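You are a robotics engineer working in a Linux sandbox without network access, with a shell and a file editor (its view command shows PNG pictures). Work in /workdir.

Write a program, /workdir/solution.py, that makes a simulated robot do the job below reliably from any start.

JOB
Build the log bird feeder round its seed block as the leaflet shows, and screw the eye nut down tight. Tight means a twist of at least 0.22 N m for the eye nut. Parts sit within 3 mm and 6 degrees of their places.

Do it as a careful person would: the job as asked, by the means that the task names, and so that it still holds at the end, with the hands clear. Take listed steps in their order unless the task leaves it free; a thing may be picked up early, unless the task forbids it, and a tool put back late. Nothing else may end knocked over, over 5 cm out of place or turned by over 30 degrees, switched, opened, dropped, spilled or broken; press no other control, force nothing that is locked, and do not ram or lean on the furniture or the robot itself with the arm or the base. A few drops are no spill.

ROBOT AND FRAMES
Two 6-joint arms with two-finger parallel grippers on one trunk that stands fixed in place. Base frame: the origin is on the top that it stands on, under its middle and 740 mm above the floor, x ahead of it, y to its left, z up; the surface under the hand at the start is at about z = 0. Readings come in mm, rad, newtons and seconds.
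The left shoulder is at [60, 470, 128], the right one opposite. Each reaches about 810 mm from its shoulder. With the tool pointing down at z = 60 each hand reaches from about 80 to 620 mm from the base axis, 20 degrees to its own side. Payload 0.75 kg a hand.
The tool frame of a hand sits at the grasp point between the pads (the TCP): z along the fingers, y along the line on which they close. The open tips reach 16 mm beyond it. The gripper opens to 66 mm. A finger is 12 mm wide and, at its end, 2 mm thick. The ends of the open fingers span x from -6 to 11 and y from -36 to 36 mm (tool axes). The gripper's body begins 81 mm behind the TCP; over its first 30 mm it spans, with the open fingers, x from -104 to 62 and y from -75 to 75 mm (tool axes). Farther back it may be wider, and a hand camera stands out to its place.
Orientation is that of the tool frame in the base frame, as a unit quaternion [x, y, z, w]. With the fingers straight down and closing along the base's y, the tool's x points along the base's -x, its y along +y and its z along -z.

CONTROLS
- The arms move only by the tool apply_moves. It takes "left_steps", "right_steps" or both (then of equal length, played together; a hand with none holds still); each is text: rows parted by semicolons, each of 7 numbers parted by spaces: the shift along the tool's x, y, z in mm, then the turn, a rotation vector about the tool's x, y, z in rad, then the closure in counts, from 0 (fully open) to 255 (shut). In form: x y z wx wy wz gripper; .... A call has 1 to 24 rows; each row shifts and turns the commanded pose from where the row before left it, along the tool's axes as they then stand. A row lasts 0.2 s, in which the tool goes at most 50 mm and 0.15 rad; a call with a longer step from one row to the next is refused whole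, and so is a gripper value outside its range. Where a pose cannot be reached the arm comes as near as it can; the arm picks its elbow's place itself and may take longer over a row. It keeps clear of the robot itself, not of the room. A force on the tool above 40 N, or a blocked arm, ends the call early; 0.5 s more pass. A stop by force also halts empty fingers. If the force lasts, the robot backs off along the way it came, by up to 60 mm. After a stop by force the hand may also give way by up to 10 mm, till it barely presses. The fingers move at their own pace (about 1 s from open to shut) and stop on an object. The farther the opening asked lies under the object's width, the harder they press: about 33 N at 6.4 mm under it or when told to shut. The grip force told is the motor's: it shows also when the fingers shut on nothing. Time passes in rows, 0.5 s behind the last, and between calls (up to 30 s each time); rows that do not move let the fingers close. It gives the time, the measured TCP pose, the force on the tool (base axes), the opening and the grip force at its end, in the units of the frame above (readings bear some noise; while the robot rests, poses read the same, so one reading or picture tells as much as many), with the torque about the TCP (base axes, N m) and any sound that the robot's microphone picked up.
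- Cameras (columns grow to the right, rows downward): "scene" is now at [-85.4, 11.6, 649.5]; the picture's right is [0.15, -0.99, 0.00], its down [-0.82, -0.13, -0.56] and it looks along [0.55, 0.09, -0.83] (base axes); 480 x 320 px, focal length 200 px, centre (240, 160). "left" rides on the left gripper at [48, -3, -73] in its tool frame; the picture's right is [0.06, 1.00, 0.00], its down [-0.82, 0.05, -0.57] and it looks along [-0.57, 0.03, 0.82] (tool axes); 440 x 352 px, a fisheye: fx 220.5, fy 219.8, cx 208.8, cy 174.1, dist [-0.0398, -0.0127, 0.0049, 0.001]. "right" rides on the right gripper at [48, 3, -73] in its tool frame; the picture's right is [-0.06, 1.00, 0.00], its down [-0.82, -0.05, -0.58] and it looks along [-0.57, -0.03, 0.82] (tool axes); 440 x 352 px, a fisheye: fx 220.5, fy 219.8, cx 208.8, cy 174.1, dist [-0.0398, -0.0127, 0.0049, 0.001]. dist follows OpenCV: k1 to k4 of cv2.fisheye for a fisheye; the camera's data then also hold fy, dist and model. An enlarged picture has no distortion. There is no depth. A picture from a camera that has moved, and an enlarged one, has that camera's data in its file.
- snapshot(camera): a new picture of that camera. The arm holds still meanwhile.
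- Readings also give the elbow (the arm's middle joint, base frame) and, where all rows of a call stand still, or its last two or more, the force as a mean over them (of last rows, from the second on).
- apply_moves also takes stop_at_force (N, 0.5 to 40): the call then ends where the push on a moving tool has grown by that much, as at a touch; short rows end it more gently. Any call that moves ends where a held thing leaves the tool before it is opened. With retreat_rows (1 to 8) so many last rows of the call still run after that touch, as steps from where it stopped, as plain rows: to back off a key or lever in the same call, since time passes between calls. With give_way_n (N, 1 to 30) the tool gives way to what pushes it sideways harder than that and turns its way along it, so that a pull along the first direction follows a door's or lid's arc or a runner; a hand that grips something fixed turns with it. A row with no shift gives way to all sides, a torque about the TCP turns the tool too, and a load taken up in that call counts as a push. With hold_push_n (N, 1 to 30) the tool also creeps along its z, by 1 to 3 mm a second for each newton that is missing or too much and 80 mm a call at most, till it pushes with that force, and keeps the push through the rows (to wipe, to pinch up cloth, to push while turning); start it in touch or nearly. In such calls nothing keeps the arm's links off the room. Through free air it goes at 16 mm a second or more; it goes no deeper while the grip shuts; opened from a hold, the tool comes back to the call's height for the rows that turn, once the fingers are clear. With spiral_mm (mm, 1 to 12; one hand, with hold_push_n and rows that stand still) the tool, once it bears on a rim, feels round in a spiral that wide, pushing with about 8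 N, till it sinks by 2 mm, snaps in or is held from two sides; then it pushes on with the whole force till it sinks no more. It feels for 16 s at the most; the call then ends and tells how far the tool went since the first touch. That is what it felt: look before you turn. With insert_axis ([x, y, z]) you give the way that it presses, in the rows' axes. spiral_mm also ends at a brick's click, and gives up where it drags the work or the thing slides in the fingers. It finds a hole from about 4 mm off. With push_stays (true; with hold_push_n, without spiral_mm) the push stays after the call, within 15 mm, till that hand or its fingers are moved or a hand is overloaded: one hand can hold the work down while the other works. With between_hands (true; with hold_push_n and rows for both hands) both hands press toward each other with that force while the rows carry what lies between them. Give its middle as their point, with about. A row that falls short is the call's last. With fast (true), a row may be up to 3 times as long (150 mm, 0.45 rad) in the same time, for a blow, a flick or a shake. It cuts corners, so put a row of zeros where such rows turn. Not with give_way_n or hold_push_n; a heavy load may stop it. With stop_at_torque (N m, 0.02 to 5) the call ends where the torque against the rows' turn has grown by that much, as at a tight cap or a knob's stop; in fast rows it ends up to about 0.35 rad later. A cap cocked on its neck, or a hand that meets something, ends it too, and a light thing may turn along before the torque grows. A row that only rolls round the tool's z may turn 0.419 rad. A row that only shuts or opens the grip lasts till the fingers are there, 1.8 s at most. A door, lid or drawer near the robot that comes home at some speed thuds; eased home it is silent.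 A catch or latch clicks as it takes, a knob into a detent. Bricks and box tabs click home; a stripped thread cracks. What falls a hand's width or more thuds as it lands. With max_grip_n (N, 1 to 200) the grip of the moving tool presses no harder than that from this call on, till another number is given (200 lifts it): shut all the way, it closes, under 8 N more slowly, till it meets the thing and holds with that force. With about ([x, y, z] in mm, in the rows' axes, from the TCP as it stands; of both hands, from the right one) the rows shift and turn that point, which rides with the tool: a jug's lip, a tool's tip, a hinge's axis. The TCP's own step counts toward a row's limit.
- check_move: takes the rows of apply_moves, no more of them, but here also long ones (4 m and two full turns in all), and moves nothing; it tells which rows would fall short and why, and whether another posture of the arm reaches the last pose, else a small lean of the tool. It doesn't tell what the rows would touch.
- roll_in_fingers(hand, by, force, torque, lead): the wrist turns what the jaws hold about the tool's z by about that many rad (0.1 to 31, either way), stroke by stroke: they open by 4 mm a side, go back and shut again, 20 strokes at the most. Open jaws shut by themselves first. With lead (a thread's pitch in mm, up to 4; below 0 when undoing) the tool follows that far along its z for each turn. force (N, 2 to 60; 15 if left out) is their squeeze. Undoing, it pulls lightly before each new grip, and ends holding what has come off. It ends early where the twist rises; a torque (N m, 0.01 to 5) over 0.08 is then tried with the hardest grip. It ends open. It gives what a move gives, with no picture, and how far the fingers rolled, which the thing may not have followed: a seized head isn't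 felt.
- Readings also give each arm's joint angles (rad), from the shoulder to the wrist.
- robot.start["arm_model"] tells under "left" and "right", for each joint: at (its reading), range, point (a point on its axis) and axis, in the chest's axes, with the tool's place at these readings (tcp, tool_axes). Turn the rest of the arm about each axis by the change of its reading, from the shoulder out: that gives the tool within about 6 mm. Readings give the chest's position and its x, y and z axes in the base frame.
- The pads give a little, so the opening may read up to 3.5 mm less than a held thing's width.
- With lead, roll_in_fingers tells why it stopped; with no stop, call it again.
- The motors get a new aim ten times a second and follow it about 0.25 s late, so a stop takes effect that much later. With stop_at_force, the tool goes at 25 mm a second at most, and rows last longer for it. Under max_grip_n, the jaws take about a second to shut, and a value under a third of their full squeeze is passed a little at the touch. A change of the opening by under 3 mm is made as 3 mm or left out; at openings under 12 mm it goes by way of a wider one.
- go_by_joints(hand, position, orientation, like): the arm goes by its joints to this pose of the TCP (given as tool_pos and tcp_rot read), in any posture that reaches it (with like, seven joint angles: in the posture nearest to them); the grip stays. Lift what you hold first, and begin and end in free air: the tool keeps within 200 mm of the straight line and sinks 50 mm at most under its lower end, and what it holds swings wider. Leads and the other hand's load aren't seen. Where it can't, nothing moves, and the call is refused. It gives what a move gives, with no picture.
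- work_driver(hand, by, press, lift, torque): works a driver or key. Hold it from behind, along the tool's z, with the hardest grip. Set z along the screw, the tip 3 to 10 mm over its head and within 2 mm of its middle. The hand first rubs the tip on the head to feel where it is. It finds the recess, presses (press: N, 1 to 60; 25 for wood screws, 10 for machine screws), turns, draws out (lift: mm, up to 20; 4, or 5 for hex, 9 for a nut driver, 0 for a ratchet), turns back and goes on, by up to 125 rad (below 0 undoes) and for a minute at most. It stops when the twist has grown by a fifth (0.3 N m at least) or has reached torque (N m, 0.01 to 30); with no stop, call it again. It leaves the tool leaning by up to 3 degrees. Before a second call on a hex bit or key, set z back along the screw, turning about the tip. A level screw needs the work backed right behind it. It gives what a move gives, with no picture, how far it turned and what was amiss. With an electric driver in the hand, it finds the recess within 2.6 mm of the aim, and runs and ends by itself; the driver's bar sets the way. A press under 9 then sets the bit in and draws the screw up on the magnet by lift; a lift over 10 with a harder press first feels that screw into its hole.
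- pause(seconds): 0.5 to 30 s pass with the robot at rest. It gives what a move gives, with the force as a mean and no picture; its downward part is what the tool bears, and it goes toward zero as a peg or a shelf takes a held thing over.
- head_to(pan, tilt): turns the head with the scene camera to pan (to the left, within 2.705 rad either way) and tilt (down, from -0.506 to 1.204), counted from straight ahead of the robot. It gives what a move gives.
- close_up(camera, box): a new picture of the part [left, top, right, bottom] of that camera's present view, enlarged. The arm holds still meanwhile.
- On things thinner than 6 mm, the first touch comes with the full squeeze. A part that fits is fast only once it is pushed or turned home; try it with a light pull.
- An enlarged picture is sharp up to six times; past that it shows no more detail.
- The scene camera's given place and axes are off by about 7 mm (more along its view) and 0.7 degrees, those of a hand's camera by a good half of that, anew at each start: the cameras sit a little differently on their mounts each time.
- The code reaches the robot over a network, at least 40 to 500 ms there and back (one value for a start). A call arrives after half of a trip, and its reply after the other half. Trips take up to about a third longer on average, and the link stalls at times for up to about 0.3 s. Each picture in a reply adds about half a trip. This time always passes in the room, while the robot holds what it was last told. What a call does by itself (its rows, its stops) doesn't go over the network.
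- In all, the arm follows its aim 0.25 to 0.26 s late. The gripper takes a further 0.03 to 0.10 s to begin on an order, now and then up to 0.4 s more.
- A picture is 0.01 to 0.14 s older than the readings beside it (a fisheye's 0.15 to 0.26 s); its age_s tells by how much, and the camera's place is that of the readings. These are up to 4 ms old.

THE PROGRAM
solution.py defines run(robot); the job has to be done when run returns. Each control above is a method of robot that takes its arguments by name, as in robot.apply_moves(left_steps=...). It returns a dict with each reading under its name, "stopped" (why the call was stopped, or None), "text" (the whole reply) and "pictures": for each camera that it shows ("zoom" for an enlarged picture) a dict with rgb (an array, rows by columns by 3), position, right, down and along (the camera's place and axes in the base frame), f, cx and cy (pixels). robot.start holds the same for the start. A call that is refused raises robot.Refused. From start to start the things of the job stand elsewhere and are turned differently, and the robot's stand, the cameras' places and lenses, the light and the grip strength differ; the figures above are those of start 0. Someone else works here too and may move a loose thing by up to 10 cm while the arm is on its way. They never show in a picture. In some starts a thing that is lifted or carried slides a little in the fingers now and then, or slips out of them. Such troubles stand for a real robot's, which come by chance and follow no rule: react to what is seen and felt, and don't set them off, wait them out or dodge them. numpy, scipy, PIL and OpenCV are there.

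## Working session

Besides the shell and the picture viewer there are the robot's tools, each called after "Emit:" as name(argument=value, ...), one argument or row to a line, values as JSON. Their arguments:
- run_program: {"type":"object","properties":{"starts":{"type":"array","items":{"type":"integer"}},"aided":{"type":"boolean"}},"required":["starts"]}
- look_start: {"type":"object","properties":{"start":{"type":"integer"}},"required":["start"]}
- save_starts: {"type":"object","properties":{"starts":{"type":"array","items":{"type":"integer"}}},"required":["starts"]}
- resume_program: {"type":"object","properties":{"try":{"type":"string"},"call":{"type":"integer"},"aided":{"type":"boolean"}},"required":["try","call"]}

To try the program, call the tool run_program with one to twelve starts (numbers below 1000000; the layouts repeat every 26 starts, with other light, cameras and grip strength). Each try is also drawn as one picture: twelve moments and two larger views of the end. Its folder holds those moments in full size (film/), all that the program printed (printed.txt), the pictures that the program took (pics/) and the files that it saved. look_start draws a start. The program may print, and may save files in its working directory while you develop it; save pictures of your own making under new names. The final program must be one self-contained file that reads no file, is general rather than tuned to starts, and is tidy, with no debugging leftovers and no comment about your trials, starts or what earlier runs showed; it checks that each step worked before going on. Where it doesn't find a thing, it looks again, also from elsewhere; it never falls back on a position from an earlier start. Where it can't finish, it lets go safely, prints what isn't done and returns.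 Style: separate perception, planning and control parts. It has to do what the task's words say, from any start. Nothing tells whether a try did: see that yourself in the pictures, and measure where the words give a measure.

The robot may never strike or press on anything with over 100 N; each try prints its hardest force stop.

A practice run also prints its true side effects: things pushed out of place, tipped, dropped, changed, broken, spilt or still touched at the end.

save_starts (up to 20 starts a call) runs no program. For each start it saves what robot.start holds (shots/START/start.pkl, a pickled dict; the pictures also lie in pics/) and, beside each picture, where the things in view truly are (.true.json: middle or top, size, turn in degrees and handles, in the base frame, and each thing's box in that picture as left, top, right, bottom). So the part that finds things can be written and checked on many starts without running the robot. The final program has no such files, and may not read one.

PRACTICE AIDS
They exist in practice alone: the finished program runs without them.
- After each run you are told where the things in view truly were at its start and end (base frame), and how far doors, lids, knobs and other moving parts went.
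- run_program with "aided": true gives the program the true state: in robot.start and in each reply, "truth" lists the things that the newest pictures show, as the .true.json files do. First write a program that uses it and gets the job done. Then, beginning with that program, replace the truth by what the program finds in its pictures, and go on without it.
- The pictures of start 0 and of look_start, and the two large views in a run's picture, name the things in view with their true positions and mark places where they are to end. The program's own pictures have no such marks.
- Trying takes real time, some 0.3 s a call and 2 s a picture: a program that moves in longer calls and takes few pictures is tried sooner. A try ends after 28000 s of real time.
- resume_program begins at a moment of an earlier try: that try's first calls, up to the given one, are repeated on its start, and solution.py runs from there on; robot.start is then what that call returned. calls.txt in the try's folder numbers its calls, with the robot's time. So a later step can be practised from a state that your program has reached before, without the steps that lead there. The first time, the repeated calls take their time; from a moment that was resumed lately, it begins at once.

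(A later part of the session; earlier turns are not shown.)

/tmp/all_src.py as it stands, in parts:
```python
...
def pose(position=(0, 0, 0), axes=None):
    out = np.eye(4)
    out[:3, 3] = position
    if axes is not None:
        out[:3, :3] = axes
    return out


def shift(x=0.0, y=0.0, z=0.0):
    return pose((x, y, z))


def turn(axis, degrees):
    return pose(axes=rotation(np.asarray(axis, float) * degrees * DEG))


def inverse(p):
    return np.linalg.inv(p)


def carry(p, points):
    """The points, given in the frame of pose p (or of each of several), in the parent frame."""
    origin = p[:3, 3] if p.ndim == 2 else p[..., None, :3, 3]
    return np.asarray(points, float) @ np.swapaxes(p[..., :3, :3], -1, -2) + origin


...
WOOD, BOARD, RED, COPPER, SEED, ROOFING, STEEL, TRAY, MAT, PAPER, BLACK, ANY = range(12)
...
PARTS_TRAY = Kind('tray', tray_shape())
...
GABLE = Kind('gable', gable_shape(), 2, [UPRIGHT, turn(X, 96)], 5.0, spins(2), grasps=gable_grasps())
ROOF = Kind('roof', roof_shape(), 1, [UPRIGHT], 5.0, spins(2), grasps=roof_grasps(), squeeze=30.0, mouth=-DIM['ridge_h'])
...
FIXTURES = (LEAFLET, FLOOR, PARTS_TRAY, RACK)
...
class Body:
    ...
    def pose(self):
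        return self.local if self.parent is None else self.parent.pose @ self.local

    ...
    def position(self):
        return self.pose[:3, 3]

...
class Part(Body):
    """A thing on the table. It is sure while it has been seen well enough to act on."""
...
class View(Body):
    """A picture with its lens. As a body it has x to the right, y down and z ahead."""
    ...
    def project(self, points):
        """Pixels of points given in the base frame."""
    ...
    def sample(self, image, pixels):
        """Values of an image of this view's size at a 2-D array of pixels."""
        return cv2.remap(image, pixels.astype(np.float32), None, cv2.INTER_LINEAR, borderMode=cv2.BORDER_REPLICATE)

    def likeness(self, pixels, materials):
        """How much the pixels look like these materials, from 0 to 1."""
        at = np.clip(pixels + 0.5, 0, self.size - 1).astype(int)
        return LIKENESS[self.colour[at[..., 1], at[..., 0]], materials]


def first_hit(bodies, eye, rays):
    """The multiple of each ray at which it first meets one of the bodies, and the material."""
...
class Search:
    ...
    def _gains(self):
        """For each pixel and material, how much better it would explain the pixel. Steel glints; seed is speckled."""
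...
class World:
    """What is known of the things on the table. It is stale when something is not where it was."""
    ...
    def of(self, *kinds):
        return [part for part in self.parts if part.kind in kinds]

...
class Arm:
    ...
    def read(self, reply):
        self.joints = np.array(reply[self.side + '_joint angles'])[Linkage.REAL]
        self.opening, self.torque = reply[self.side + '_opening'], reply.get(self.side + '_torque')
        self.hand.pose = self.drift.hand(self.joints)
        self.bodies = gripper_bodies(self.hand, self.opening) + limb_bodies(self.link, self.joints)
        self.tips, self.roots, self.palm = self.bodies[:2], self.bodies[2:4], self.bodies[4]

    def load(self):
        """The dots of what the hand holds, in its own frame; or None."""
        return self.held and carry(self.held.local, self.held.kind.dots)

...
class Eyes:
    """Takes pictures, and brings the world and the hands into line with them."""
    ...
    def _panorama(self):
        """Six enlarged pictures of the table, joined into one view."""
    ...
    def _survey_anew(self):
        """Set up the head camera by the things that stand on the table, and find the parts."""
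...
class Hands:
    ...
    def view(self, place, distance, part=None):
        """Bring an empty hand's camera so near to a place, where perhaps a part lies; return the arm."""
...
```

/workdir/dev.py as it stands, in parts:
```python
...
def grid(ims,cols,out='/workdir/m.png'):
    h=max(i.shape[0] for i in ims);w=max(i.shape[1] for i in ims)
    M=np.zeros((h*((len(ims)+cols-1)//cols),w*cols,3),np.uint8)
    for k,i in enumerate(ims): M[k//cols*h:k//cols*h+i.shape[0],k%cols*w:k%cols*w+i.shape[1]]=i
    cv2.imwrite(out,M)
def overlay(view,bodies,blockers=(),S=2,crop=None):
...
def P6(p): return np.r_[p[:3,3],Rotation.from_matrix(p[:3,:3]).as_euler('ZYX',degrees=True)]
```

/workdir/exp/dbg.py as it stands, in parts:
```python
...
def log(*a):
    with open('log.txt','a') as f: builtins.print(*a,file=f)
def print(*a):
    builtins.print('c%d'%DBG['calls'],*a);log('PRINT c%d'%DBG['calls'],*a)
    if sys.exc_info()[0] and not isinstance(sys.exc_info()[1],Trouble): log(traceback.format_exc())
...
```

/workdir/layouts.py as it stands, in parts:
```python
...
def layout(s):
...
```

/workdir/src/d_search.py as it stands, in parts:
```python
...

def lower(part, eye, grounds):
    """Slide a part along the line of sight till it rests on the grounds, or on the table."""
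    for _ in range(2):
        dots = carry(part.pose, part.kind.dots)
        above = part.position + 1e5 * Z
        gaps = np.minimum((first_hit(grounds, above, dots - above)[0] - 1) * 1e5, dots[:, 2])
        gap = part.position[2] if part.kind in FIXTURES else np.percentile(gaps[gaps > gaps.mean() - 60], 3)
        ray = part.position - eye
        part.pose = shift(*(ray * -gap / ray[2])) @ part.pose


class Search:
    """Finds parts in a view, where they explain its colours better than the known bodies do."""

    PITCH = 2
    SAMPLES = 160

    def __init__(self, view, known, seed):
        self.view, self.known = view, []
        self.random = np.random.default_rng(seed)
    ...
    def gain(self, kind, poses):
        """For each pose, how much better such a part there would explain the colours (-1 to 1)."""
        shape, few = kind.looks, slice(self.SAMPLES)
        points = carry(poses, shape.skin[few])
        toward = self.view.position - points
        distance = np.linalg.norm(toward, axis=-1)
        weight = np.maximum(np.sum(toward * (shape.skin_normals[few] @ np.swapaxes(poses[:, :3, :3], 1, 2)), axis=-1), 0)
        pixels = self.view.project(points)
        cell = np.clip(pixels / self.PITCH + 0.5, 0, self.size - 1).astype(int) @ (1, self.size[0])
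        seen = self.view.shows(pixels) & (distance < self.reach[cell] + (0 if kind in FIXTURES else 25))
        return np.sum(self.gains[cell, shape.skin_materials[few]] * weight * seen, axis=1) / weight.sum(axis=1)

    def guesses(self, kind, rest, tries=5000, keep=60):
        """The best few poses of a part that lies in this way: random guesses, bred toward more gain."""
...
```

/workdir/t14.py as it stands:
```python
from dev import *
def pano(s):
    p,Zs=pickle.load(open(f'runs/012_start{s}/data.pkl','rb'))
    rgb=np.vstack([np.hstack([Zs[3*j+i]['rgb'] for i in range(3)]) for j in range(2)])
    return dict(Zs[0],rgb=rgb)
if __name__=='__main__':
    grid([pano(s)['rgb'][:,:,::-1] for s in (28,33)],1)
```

```bash
cd /workdir; cat src/j_hands.py; cat t26.py; cat build.py; cat dev.py
```

```text
# ======================================================================================
# Control: handling the parts
# ======================================================================================

HARDEST = 200.0
TIGHT = 0.3


class Hands:
    """What the hands do with the parts, each step guided and checked by looks or by feel."""

    def __init__(self, rig, world, eyes):
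        self.rig, self.world, self.eyes = rig, world, eyes
        self.gauges = {arm: TwistGauge() for arm in rig.arms}
        self.random = np.random.default_rng(0)

    def obstacles(self):
        """The parts that no hand holds."""
        return [part for part in self.world.parts if not any(part is arm.held for arm in self.rig.arms)]

    def space(self, arm):
        other = self.rig.other(arm)
        return Space(self.obstacles() + other.bodies + [other.held] * bool(other.held))

    @staticmethod
    def rest_pose(arm):
        return tool_at((300, np.sign(arm.link.shoulder[1]) * 480, 290))

    def park(self, arm):
        if apart(arm.hand.pose, self.rest_pose(arm))[0] > 40:
            arm.travel(self.rest_pose(arm), self.space(arm))

    def back_off(self, arm):
        arm.glide(arm.hand.pose @ shift(z=-BACK_OFF))

    def withdraw(self, arm):
        """Draw a hand straight out from among things: upward if it holds a part, else backward."""
        space = self.space(arm)
        if not arm.held and arm.closure == SHUT:
            arm.spread(arm.opening + 12)
        for _ in range(10 if arm.held else 2):
            goal = shift(z=25) @ arm.hand.pose if arm.held else arm.hand.pose @ shift(z=-20)
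            posture, cost = strain(arm.link, goal)
            now, then = clearance(arm.link, np.array([arm.joints, posture]), arm.opening, space, arm.load())
            if now > (6 if arm.held else 15) or then < min(now - 3, 0) or not np.isfinite(cost):
                return
            arm.glide(goal, pace=8.0, free=False)

    def view(self, place, distance, part=None):
        """Bring an empty hand's camera so near to a place, where perhaps a part lies; return the arm."""
        blockers = [body for body in self.obstacles() if body is not part]
        plan = plan_view(self.rig.arms, place, distance, Space(self.obstacles()), blockers, self.random)
        if plan is None:
            return None
        arm, goal = plan
        self.park(self.rig.other(arm))
        arm.travel(goal, self.space(arm))
        arm.spread(FULL_OPENING)
        return arm

    def approach(self, arm, station, **sights):
        """Go to a station near things; where the hand's place there is in doubt, look from farther back first."""
        for back in (130.0, 70.0):
            doubt = arm.drift.doubt(arm.drift.posture(station))
            if np.sqrt(np.trace(doubt[:3, :3])) > back / 14:
                stops = [station @ shift(z=-back), shift(z=back / 2) @ station @ shift(z=-back / 2), shift(z=back) @ station]
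                costs = stance_costs(arm.link, np.array([stops]), arm.opening, self.space(arm))
                if np.isfinite(costs.min()):
                    arm.travel(stops[np.argmin(costs)], self.space(arm))
                    self.eyes.look(arm, **sights)
        arm.travel(station, self.space(arm))

    def close_on(self, grip, helper=None, sink=0.0, force=None):
        """Bring the fingers round a part, guided by the hand's camera, and close them."""
        arm, part, tool = grip.arm, grip.part, grip.tool
        part.sure = False
        arm.spread(grip.width + (10 if helper else 12))
        self.approach(arm, part.pose @ tool @ shift(z=-BACK_OFF), helper=helper)
        for _ in range(3):
            close = (part.middle, 45.0) if part.kind in (COLLAR, NUT) else None
            if self.eyes.look(arm, part, close=close, helper=helper) < 0.45:
                raise Trouble(f'the {part.kind.name} is not where it was')
            station = part.pose @ tool @ shift(z=-BACK_OFF)
            distance, angle = apart(station, arm.hand.pose)
            if distance < 7 and angle < 5:
                break
            arm.travel(station, self.space(arm))
        arm.glide(part.pose @ tool @ shift(z=-14), within=2.0)
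        arm.glide(part.pose @ tool, within=1.3)
        if sink:
            arm.glide(shift(z=-sink) @ part.pose @ tool, pace=4.0, free=False)
        arm.squeeze(force or part.kind.squeeze)
        if abs(arm.opening + 1.5 - grip.width) > 4:
            raise Trouble(f'the fingers have not closed on the {part.kind.name}')
        part.attach(arm.hand)
        arm.held, arm.width, part.sure = part, grip.width, True

    def take(self, grip):
        arm = grip.arm
        self.park(self.rig.other(arm))
        self.close_on(grip, sink=3.0 * (grip.part.kind is COLLAR and grip.part.pose[2, 2] > 0))
        arm.glide(shift(z=25) @ arm.hand.pose)
        self.withdraw(arm)

    def leave(self, arm, parent, local, room):
        """Let go of the held part, which then has this pose, opening by so much; and back off."""
        part = arm.held
        part.parent, part.local = parent, local
        arm.let_go(room)
        self.back_off(arm)
        return part

    def put_down(self, arm, place):
        """Lay the held part on a level top, in this pose."""
        place_in_air = shift(z=arm.held.kind.drop) @ place
        self.approach(arm, shift(z=25) @ place_in_air @ inverse(arm.held.local))
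        with contextlib.suppress(Trouble):
            self.eyes.look(arm)
        arm.glide(shift(z=-3) @ place_in_air @ inverse(arm.held.local), pace=5.0, free=False)
        arm.held.sure = False
        self.leave(arm, None, place, 10)

    def pinch(self, grip):
        """Lift the collar by its cone, which slides out of a firm grip; a light one holds it, if not every time."""
        arm, collar = grip.arm, grip.part
        for _ in range(8):
            self.close_on(grip, sink=4.0, force=4.0)
            stood = collar.pose
            with contextlib.suppress(Slip):
                arm.glide(shift(z=13) @ arm.hand.pose, pace=3.0, free=False)
                if arm.opening > 24:
                    return
                arm.glide(stood @ inverse(collar.local), pace=3.0, free=False)
            collar.parent, collar.local, arm.held = None, stood, None
        raise Trouble('the collar slides out of the fingers')

    def perch(self, collar):
        """Set the collar on a rail that is narrower than it, so that the fingers can reach past its rim."""
        plan = plan_perch(self.rig.arms, collar, rail_spots(self.world), Space(self.obstacles()))
        if plan is None:
            raise Trouble('there is no way to take the collar to a rail')
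        grip, goal = plan
        arm = grip.arm
        self.park(self.rig.other(arm))
        self.pinch(grip)
        arm.travel(shift(z=10) @ goal, self.space(arm), pace=12.0)
        rail = min(self.world.of(PARTS_TRAY, RACK), key=lambda part: apart(part.pose, goal)[0])
        goal = inverse(rail.pose) @ goal
        self.eyes.look(arm, rail)
        arm.glide(rail.pose @ goal, pace=4.0, within=1.5)
        arm.glide(shift(z=-4) @ rail.pose @ goal, pace=3.0, free=False)
        self.leave(arm, None, pose((*collar.position[:2], DIM['rail_top'])), 12)

    def hand_over(self, giver, place, grip):
        """Hold the part at this place in the air, and have the other hand take it."""
        self.park(grip.arm)
        giver.travel(place @ inverse(giver.held.local), self.space(giver))
        self.eyes.look(giver)
        self.close_on(grip._replace(part=giver.held), giver)
        giver.let_go(10)
        self.back_off(giver)
        self.park(giver)

    def lose(self, arm):
        """Note that the held part has slipped: perhaps onto its seat, else to somewhere else."""
        part, arm.held, floor = arm.held, None, self.world.floor
        kind, seats = self.world.open_steps()[0]
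        below = [seat for seat in seats if np.linalg.norm((part.pose - floor.pose @ seat)[:2, 3]) < 10]
        if below and kind is part.kind:
            part.parent, part.local, part.sure = floor, below[0], False
        else:
            self.world.forget(part)

    def hover(self, arm, seat, height):
        return shift(z=height) @ self.world.floor.pose @ seat @ inverse(arm.held.local)

    def misfit(self, arm, seat, marks):
        """How far the marks of the held part are from their places."""
        return carry(arm.held.pose, marks) - carry(self.world.floor.pose @ seat, marks)

    def align(self, arm, seat, height, marks, within, **sights):
        """Look and correct, till the marks of the held part are within so many mm of straight above their places."""
        for _ in range(5):
            self.eyes.look(arm, **sights)
            error = self.misfit(arm, seat, marks)
            if np.linalg.norm(error[:, :2], axis=1).max() < within and np.abs(error[:, 2] - height).max() < 2.0:
                return
            arm.settle(self.hover(arm, seat, height), 0.7 * within, carry(arm.held.local, marks))

    def release(self, arm, seat):
        """Leave the held part on its seat, and see whether it sits right."""
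        arm.held.sure = False
        self.eyes.judge(arm, self.leave(arm, self.world.floor, seat, 7))

    def lay(self, arm, seat):
        """Lay the held log or gable into the notches, and press it home before letting go."""
        marks = [(-DIM['notch_at'], 0, 0), (DIM['notch_at'], 0, 0)]
        self.approach(arm, self.hover(arm, seat, 25))
        self.eyes.look(arm)
        for _ in range(3):
            arm.glide(self.hover(arm, seat, 8))
            self.align(arm, seat, 8, marks, 1.2)
            arm.glide(self.hover(arm, seat, 0), pace=3.0, free=False)
            arm.bear_down(10.0)
            arm.bear_down(0.0)
            if self.misfit(arm, seat, marks)[:, 2].mean() < 1.2:
                break
        self.release(arm, seat)

    def enter(self, arm, seat, depth):
        """Set the held part's hole on the tip of the rod, and lower it by about so much; if need be, feel round for it."""
        kind = arm.held.kind
        top, mouth = entry_height(kind, seat), [kind.mouth * Z]
        rod = carry(self.world.floor.pose, DIM['rod_top'] * Z)
        self.approach(arm, self.hover(arm, seat, top + 15))
        self.eyes.look(arm, head=(rod - 90 * Z, 150))
        sights = dict(head=(rod - 20 * Z, 110), close=(rod, 40.0) if kind in (COLLAR, NUT) else None)
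        for attempt in range(6):
            arm.glide(self.hover(arm, seat, top + 3))
            self.align(arm, seat, top + 3, mouth, 0.7, **sights)
            pressed = self.hover(arm, seat, top - depth - 3)
            arm.glide(pressed, pace=3.0, free=False)
            if attempt % 2:
                spiral = [shift(*(2.2 * np.sin(turns * np.pi / 3) * rotation(2 * np.pi * turns * Z)[0])) @ pressed
                          for turns in np.linspace(0, 3, 37)[1:]]
                arm.trace(spiral, pace=2.0, free=False)
            self.eyes.look(arm, **sights)
            error = self.misfit(arm, seat, mouth)[0]
            if error[2] < top - depth / 2 and np.linalg.norm(error[:2]) < 2.2:
                return
        raise Trouble(f'the {kind.name} does not go over the rod')

    def thread(self, arm, seat):
        """Lower the held part down the rod onto its seat."""
        self.enter(arm, seat, 6.0)
        top, drop = entry_height(arm.held.kind, seat), arm.held.kind.drop
        for height in np.linspace(top, 12, int(top / 50) + 1)[1:]:
            arm.glide(self.hover(arm, seat, height), pace=10.0, free=False)
            self.eyes.look(arm)
        arm.glide(self.hover(arm, seat, drop), pace=4.0, free=False)
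        self.release(arm, seat)

    def start_nut(self, arm, seat):
        """Set the nut on the rod and give it its first turn."""
        self.enter(arm, seat, 2.0)
        arm.trace([self.hover(arm, seat @ turn(Z, -angle), -5) for angle in range(0, 76, 3)], free=False)
        self.leave_nut(arm, DIM['rod_top'] - 2)

    def leave_nut(self, arm, height):
        floor = self.world.floor
        angle = heading((inverse(floor.pose) @ arm.held.pose)[:3, 0])
        self.leave(arm, floor, shift(z=height) @ turn(Z, angle), 15)

    def stroke(self, nut):
        """Turn the nut on by one hand's stroke, bearing down so that the feeder stays; tell whether it is tight."""
        plan = plan_stroke(self.rig.arms, nut, Space([part for part in self.world.parts if part is not nut]))
        if plan is None:
            raise Trouble('no hand reaches the eye nut')
        grip, span = plan
        arm, gauge = grip.arm, self.gauges[grip.arm]
        self.park(self.rig.other(arm))
        self.close_on(grip, force=HARDEST)
        start, axis, height = arm.hand.pose, pose(nut.position), (inverse(self.world.floor.pose) @ nut.pose)[2, 3]
        angle, twists = 0.0, [0.0, 0.0]
        try:
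            while angle < span and min(twists[-2:]) < TIGHT:
                loaded = twists[-1] > TIGHT / 2
                step = (span - angle) / np.ceil((span - angle) / (12 if loaded else 26))
                arm.bear_down(30.0 if loaded else 20.0)
                arc = [axis @ turn(Z, -angle - part) @ inverse(axis) @ start for part in np.linspace(0, step, 8)[1:]]
                arm.trace(arc, pace=30.0, free=False)
                angle = round(angle + step, 3)
                twists.append(gauge.twist(arm.hand.pose, arm.torque))
            arm.bear_down(0.0)
        finally:
            self.leave_nut(arm, height - angle / 360)
        return min(twists[-2:]) >= TIGHT


"""first survey on the saved panoramas (regression)"""
from dev import *
from layouts import layout
import t14
class FakeRig:
    arms=[]
    def bodies(s): return []
for s in map(int,sys.argv[1:]):
    p,Zs=pickle.load(open(f'runs/012_start{s}/data.pkl','rb'))
    w=World();e=Eyes(FakeRig(),w);e._picture=lambda c,box=None:p
    e._panorama=lambda:View(t14.pano(s),e.head)
    t0=time.time();e._survey_anew();T=layout(s%26)
    fl=[b for b in T if b.kind is FLOOR][0];d=w.floor.position-fl.position
    out=[]
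    for q in w.parts:
        c=[b for b in T if b.kind is q.kind]
        if q.kind in (LEAFLET,FLOOR): continue
        if not c: out.append('%s unknown %s'%(q.kind.name,q.position.round()));continue
        b=min(c,key=lambda b:np.linalg.norm(b.middle-q.middle+d));err=q.middle-b.middle-d
        if np.linalg.norm(err[:2])>8 or abs(err[2])>3 or not q.sure: out.append('%s%s %s tilt %.0f/%.0f'%(q.kind.name,'?'*(not q.sure),err.round(),tilt_of(q.pose[:3,2]),tilt_of(b.pose[:3,2])))
    print(s,s%26,'%.0fs'%(time.time()-t0),'lacks',[k.name for k in KINDS if w.lacks(k)],' | '.join(out),flush=True)
"""build.py [test files | checkpoint.bin]: concatenate src (and test files that override run) into solution.py"""
import glob,sys,base64
src=''.join(open(f).read() for f in sorted(glob.glob('/workdir/src/*.py')))
for f in sys.argv[1:]: src+='\n\n'+(open(f).read() if f.endswith('.py') else 'CHECKPOINT=%r\n'%base64.b64encode(open(f,'rb').read()))
open('/workdir/solution.py','w').write(src.rstrip()+'\n')
compile(src,'solution.py','exec')
"""development loader: exec the src modules into one namespace"""
import glob,os,json,pickle,sys,time
_src=''.join(open(f).read() for f in sorted(glob.glob('/workdir/src/*.py')))
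open('/tmp/all_src.py','w').write(_src)
exec(compile(_src,'/tmp/all_src.py','exec'))
np.set_printoptions(precision=2,suppress=True,linewidth=220)
def load_pic(path):
    d=json.load(open(path.replace('.png','.json')))
    d={k:(np.array(v) if isinstance(v,list) else v) for k,v in d.items()}
    d['rgb']=cv2.imread(path)[:,:,::-1].copy()
    return d
def grid(ims,cols,out='/workdir/m.png'):
    h=max(i.shape[0] for i in ims);w=max(i.shape[1] for i in ims)
    M=np.zeros((h*((len(ims)+cols-1)//cols),w*cols,3),np.uint8)
    for k,i in enumerate(ims): M[k//cols*h:k//cols*h+i.shape[0],k%cols*w:k%cols*w+i.shape[1]]=i
    cv2.imwrite(out,M)
def overlay(view,bodies,blockers=(),S=2,crop=None):
    im=cv2.resize(view.rgb[:,:,::-1].clip(0,255).astype(np.uint8),None,fx=S,fy=S,interpolation=cv2.INTER_CUBIC)
    tr=Trace(view,list(bodies),[*bodies,*[b for b in blockers if b not in bodies]])
    if len(tr.local):
        tr.scan(3)
        e,m=tr.match(tr.points(),1.2)
        for p,a,s,mm in zip(tr.pixels,tr.across,tr.span,m):
            t=a[::-1]*(1,-1)*s*0.25
            c=(255,255,0) if mm>0.4 else (255,0,255)
            cv2.line(im,tuple((((p-t+.5)*S-.5)*16).astype(int)),tuple((((p+t+.5)*S-.5)*16).astype(int)),c,1,cv2.LINE_AA,4)
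    if crop is not None: im=im[int(crop[1]*S):int(crop[3]*S),int(crop[0]*S):int(crop[2]*S)]
    return im
def P6(p): return np.r_[p[:3,3],Rotation.from_matrix(p[:3,:3]).as_euler('ZYX',degrees=True)]
```

```bash
cd /workdir; cat > t27.py <<'EOF'
from dev import *
from layouts import layout
import t14
class FakeRig:
    arms=[]
    def bodies(s): return []
import dev
_lower=dev.lower
def lower2(part,eye,grounds):
    b=part.position.copy();_lower(part,eye,grounds)
    if part.kind in (GABLE,ROOF,PARTS_TRAY): print('  lower',part.kind.name,b,part.position,P6(part.pose)[3:],len(grounds))
dev.lower=lower2
ims=[]
for s in map(int,sys.argv[1:]):
    p,Zs=pickle.load(open(f'runs/012_start{s}/data.pkl','rb'))
    w=World();e=Eyes(FakeRig(),w);e._picture=lambda c,box=None:p
    e._panorama=lambda:View(t14.pano(s),e.head)
    e._survey_anew();T=layout(s%26)
    for tray in w.of(PARTS_TRAY):
        print('tray',P6(tray.pose),[P6(inverse(tray.pose)@g.pose) for g in w.of(GABLE,ROOF)])
    print([ (b.kind.name,P6(b.pose)) for b in T if b.kind in (GABLE,ROOF,PARTS_TRAY)])
    v=e._panorama();ims.append(overlay(v,w.parts,[],1))
grid(ims,1)
EOF
python3 t27.py 28 31
```

```text
  lower tray [505.15 280.07   1.08] [506.12 280.52   0.  ] [-3.06 -0.01  0.  ] 3
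  lower gable [454.96 152.09  25.31] [454.2  151.88  26.2 ] [-3.03 -0.03 -0.1 ] 3
  lower gable [463.3  198.42  18.46] [459.85 197.18  22.49] [-3.21 -0.85 -0.11] 3
  lower roof [403.8  349.71  87.25] [412.83 356.07  76.68] [-2.39  0.3  -0.54] 3
tray [506.32 280.13  -0.    -3.13  -0.01  -0.  ] [array([ -44.9 , -130.96,   26.21,    0.08,    0.2 ,   -0.12]), array([-41.87, -85.53,  22.6 ,   0.05,  -0.27,  -0.01]), array([-101.07,   67.62,   80.64,    0.39,   -0.28,   -0.6 ])]
[('gable', array([458.  , 149.  ,  26.47, 177.  ,   0.  ,   0.  ])), ('gable', array([461.  , 193.  ,  26.47, 177.  ,   0.  ,   0.  ])), ('roof', array([412.  , 348.  ,  82.98, 177.  ,   0.  ,   0.  ])), ('tray', array([509.85, 278.46,   0.  ,  -3.  ,   0.  ,   0.  ]))]
  lower gable [415.3  247.94  18.57] [421.47 251.05  10.59] [-0.27 -0.9  -0.13] 2
  lower gable [579.41 278.99  17.81] [586.49 282.    10.91] [-174.89   -0.08   83.23] 2
  lower roof [384.9  423.94  84.36] [397.51 435.45  68.73] [-144.4    -0.06    1.38] 2
[('gable', array([576.32, 324.21,  21.95,   5.  ,   0.  ,  81.  ])), ('gable', array([ 415.  ,  254.  ,   26.47, -180.  ,    0.  ,    0.  ])), ('roof', array([ 393.  ,  433.  ,   81.98, -144.  ,    0.  ,    0.  ])), ('tray', array([460., 386.,   0.,   0.,   0.,   0.]))]
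```

View /workdir/m.png

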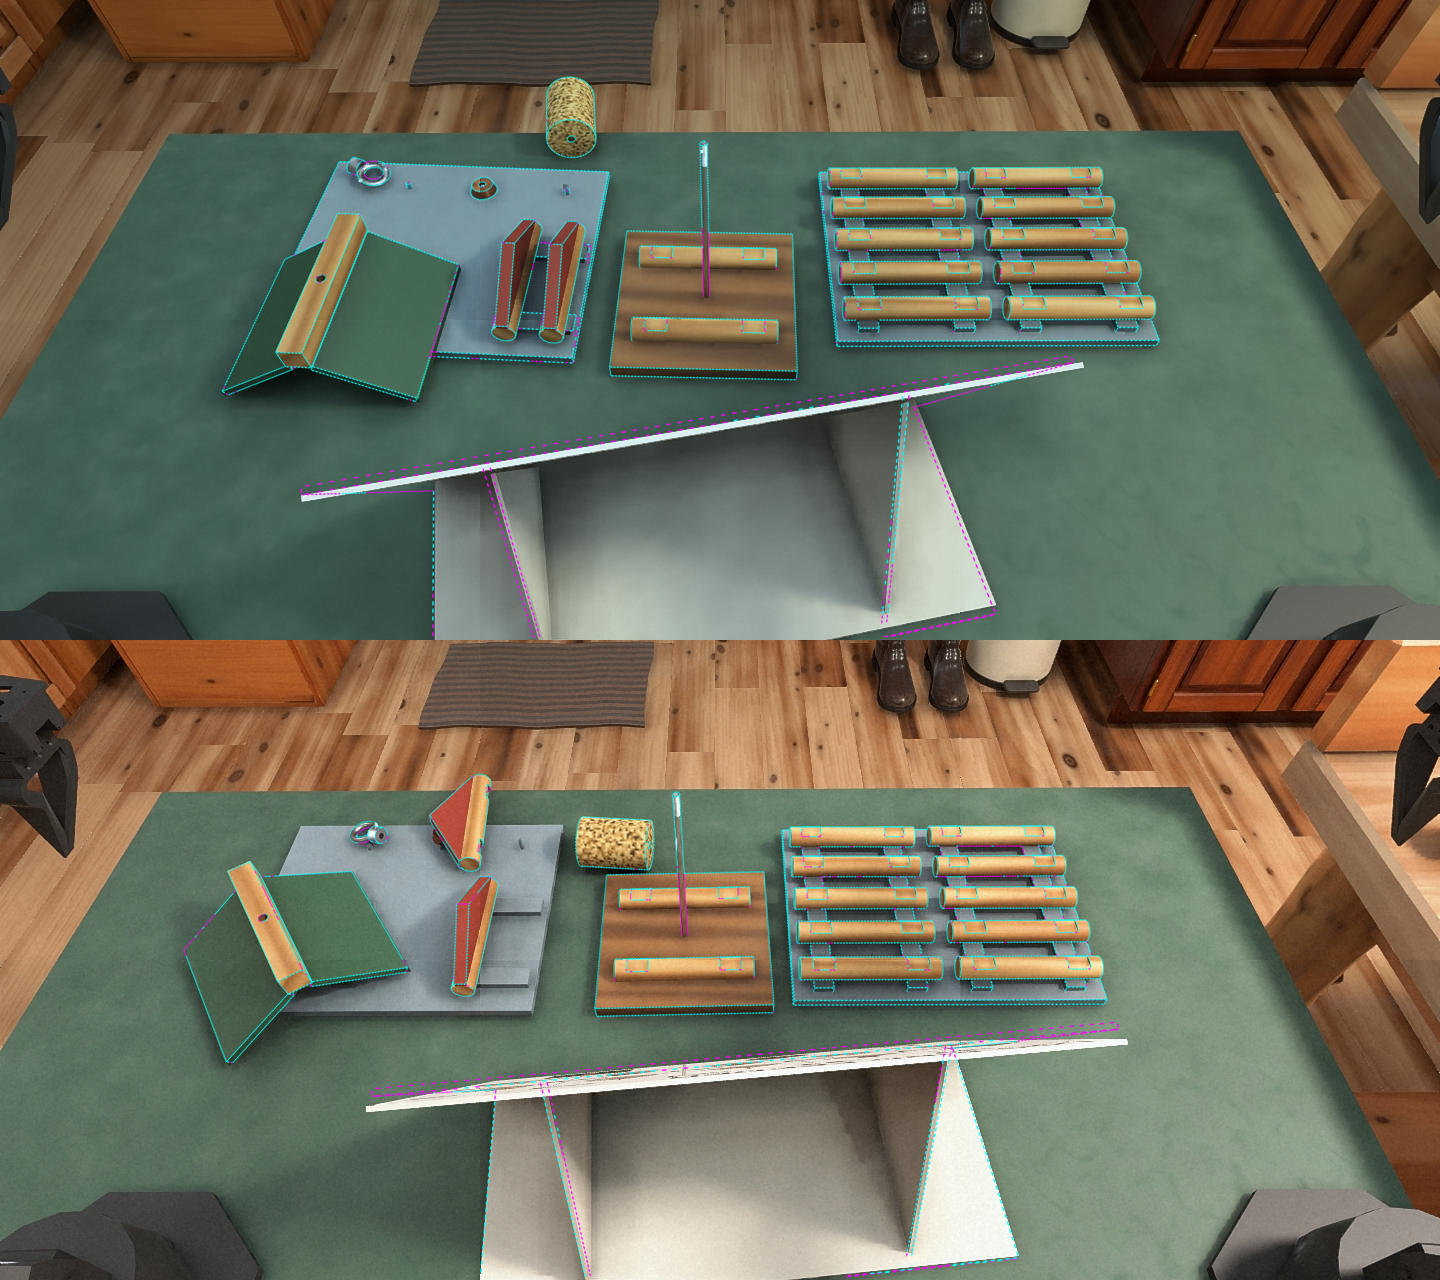

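```bash
cd /workdir; python3 - <<'EOF'
import re
s=open('src/d_search.py').read()
old=s[s.index('def lower(part'):s.index('class Search')]
new='''def lower(part, eye, grounds):
    """Slide a part along the line of sight till it rests on the grounds, or on the table, as low as it can there."""
    play = np.array([(x, y, 0.0) for x, y in itertools.product((-4, -2, 0, 2, 4), repeat=2)])
    for _ in range(2):
        gap = part.position[2]
        if part.kind not in FIXTURES:
            edges = carry(part.pose, part.shape.points)
            dots = (edges[np.argsort(edges[:, 2])[:len(edges) // 2:2]] + play[:, None]).reshape(-1, 3)
            above = part.position + 1e5 * Z
            gaps = np.minimum((first_hit(grounds, above, dots - above)[0] - 1) * 1e5, dots[:, 2])
            gap = np.where(gaps > gaps.mean() - 60, gaps, np.inf).reshape(len(play), -1).min(axis=1).max()
        ray = part.position - eye
        part.pose = shift(*(ray * -gap / ray[2])) @ part.pose


'''
open('src/d_search.py','w').write(s.replace(old,new))
EOF
cat > t28.py <<'EOF'
from dev import *
from layouts import layout
import t14,dev
class FakeRig:
    arms=[]
    def bodies(s): return []
_find=Search.find
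def find(self,kind):
    r=_find(self,kind)
    if kind is PARTS_TRAY:
        g=self.guesses(kind,kind.rests[0]);print('tray',r[1],r[0] and P6(r[0].pose),[(P6(p)[[0,1,3]].round(),round(float(x),2)) for p,x in zip(*g)])
        T=[b for b in layout(S%26) if b.kind is PARTS_TRAY][0]
        print(' true gain',self.gain(kind,T.pose[None]),P6(T.pose))
        px=self.view.project(carry(T.pose,np.array([[40,-60,10.7],[60,20,10.7]])));c=(self.view.sample(self.view.smooth,px[None])[0]+6)*self.view.parent.gains+2
        print(np.log(c[:,0]/c[:,1]),np.log(c[:,2]/c[:,1]),np.log(c[:,1]),self.view.likeness(px,TRAY))
    return r
Search.find=find
for S in map(int,sys.argv[1:]):
    p,Zs=pickle.load(open(f'runs/012_start{S}/data.pkl','rb'))
    w=World();e=Eyes(FakeRig(),w);e._picture=lambda c,box=None:p
    e._panorama=lambda:View(t14.pano(S),e.head)
    e._survey_anew()
EOF
python3 t28.py 31 28
```

```text
tray 0.08854932102069557 [480.81 309.69   0.08 -62.68   0.     0.  ] [(array([476., 314., -58.]), 0.52)]
 true gain [0.26] [460. 386.   0.   0.   0.   0.]
[-0.08 -0.07] [0.05 0.06] [5.17 5.13] [0.78 0.68]
tray 0.08577884080171468 [481.17 310.63  -3.3  -61.33   0.    -0.  ] [(array([479., 318., -55.]), 0.53), (array([473., 302., -65.]), 0.48)]
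 true gain [0.26] [460. 386.   0.   0.   0.   0.]
[-0.08 -0.07] [0.05 0.06] [5.17 5.13] [0.78 0.68]
tray 0.08367540947847044 [480.31 310.25   0.02 -62.17   0.    -0.  ] [(array([475., 302., -56.]), 0.52)]
 true gain [0.26] [460. 386.   0.   0.   0.   0.]
[-0.08 -0.07] [0.05 0.06] [5.17 5.13] [0.78 0.68]
tray 0.11645479966406291 [478.07 329.52  -8.34 -70.44   0.    -0.  ] [(array([481., 318., -55.]), 0.54)]
 true gain [0.26] [460. 386.   0.   0.   0.   0.]
[-0.08 -0.07] [0.05 0.06] [5.17 5.13] [0.78 0.68]
tray 0.7706243184762102 [505.15 280.07   1.08  -3.06  -0.01   0.  ] [(array([509., 281., 178.]), 0.46), (array([504., 252.,  -0.]), 0.44), (array([486., 248., -87.]), 0.44)]
 true gain [0.4] [509.85 278.46   0.    -3.     0.     0.  ]
[-0.1  -0.11] [0.06 0.06] [5.22 5.18] [0.86 0.9 ]
```

```bash
cd /workdir; cat >> t28.py <<'EOF'
v=e._panorama();print([p.kind.name for p in w.parts])
se=Search(v,[w.table,*[p for p in w.parts if p.kind is not PARTS_TRAY]],1);g=se._gains()
im=(np.clip(g[:,TRAY],-1,1)*127+128).reshape(se.size[::-1]).astype(np.uint8)
T=[b for b in layout(S%26) if b.kind is PARTS_TRAY][0]
o=overlay(v,[T,Part(PARTS_TRAY,shift(476,314,0)@turn(Z,-58))],[],1)
grid([cv2.cvtColor(cv2.resize(im,None,fx=2,fy=2),cv2.COLOR_GRAY2BGR)[100:500,:900],o[100:500,:900]],1)
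print(PARTS_TRAY.looks.skin[:160][:,2].round())
EOF
python3 t28.py 31 | tail -8
```

```text
[-0.08 -0.07] [0.05 0.06] [5.17 5.13] [0.78 0.68]
tray 0.11645479966406291 [478.07 329.52  -8.34 -70.44   0.    -0.  ] [(array([481., 318., -55.]), 0.54)]
 true gain [0.26] [460. 386.   0.   0.   0.   0.]
[-0.08 -0.07] [0.05 0.06] [5.17 5.13] [0.78 0.68]
['log rack', 'floor', 'leaflet', 'gable', 'gable', 'roof', 'seed block', 'log', 'log', 'log', 'log', 'log', 'log', 'log', 'log', 'log', 'log']
[ 3.  6.  3. 11. 11. 11.  3.  3.  3.  3.  3.  3. 11.  3. 11.  3. 11. 11.  3.  3. 11.  3. 11.  3. 11.  3.  3.  3.  3.  3. 11. 11. 11.  3. 11.  3.  3.  3.  3. 11. 11.  3. 11.  3. 11. 11.  3. 11. 11.  3.  3.  7. 11. 11.
  3.  3. 11.  3.  7.  3. 11.  3. 11. 11.  3.  3. 11. 11. 11.  3. 11.  3.  6.  3. 11.  3. 11. 11. 11. 11.  3.  3. 11. 11. 11. 11.  3. 11.  3. 11.  3. 11.  3. 11.  3.  8. 11. 11.  3. 16. 11.  3. 18. 11. 11. 11.  3. 11.
  3.  3. 11.  3. 14.  3.  3. 11. 11.  3.  3.  3.  3.  3.  3. 11.  3. 11. 11.  3. 11. 11. 18.  3.  3. 11.  3. 11. 11.  3. 18. 11. 11.  3. 11. 11.  3.  3. 11.  3. 11.  3. 11. 11.  3.  6. 11. 11.  9.  3. 11.  3.]
```

View /workdir/m.png

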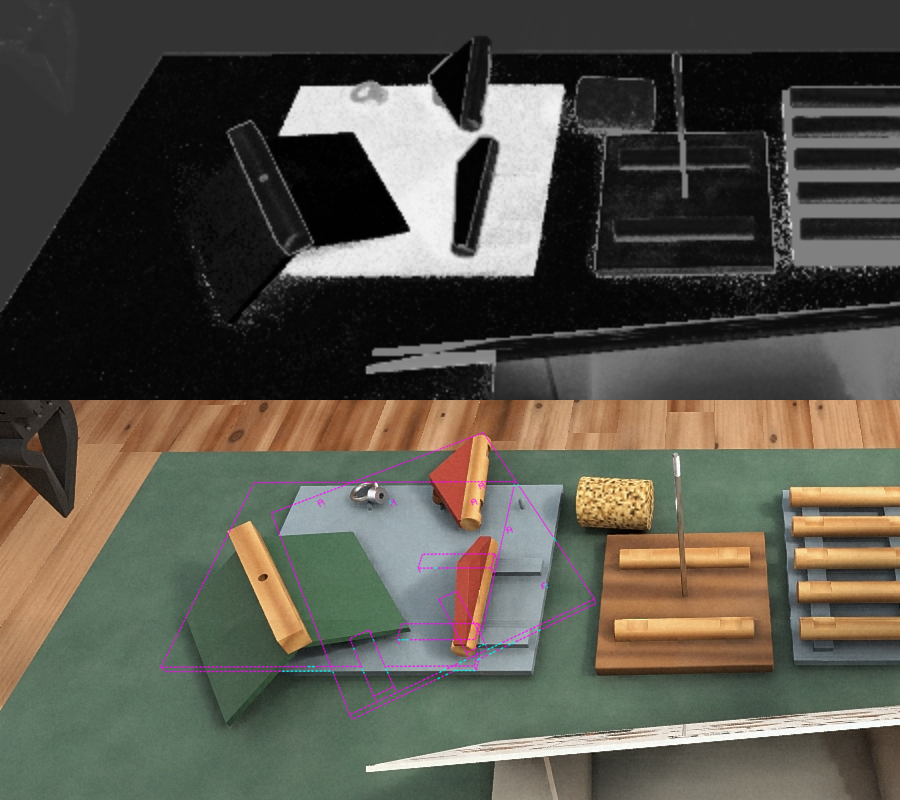

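```bash
cd /workdir; python3 - <<'EOF'
s=open('src/d_search.py').read()
s=s.replace("shape, few = kind.looks, slice(self.SAMPLES)","shape, few = kind.looks, slice(self.SAMPLES * (4 if kind in FIXTURES else 1))")
open('src/d_search.py','w').write(s)
EOF
(python3 t26.py 28 31 33 35 37 > /tmp/a.txt &  python3 t26.py 40 43 47 50 51 > /tmp/b.txt; wait); cat /tmp/a.txt /tmp/b.txt
```

```text
28 2 22s lacks [] seed block? [-1.  1.  1.] tilt 90/90 | collar? [-1.  2. -1.] tilt 0/0 | eye nut unknown [619. 399.  24.]
31 5 27s lacks ['collar'] gable? [-0.  1. -0.] tilt 81/81 | tray [ -1. -45.   0.] tilt 0/0 | seed block? [-1.  0.  1.] tilt 91/90 | eye nut? [-0.  0.  0.] tilt 100/101
33 7 18s lacks [] seed block? [-0. -0.  1.] tilt 90/90 | log? [-1. -1.  0.] tilt 1/0 | collar? [ 1.  0. -1.] tilt 0/0 | eye nut unknown [546. 300.  20.]
35 9 23s lacks [] seed block? [-0.  1. -0.] tilt 0/0 | collar unknown [574. 349.  11.] | eye nut unknown [569. 266.  21.]
37 11 18s lacks [] gable? [-1.  1. -0.] tilt 1/1 | seed block? [-0.  1. -0.] tilt 0/0 | log [ -3. -20.   4.] tilt 1/0 | log? [ 0. -0. -0.] tilt 2/41 | collar? [-0.  1. -1.] tilt 0/0 | eye nut unknown [598. 398.  22.]
40 14 19s lacks [] seed block? [ 0. -1. -0.] tilt 1/0 | log [-4. -0.  3.] tilt 1/0 | collar unknown [574. 448.  11.] | eye nut unknown [611. 396.  22.]
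43 17 17s lacks [] seed block? [4. 0. 0.] tilt 90/90 | collar? [ 2. -1. -1.] tilt 0/0 | eye nut unknown [556. 430.  21.]
47 21 19s lacks [] seed block? [11.  2. -8.] tilt 84/0 | collar unknown [620. 288.  11.] | eye nut? [ 2. -1. -0.] tilt 2/0
50 24 23s lacks [] seed block? [ 1. -2.  1.] tilt 90/90 | log? [-2. -0.  1.] tilt 1/32 | collar? [ 2. -0. -1.] tilt 0/0 | eye nut unknown [572. 347.  20.]
51 25 22s lacks [] roof [-2. -1.  4.] tilt 4/0 | seed block? [ 1. -0. -0.] tilt 0/0 | log? [-2. -0.  0.] tilt 7/10 | collar? [ 1.  1. -1.] tilt 1/0 | eye nut unknown [546. 410.  22.]
```

```bash
cd /workdir; python3 build.py exp/dbg.py
```

```text
(no output)
```

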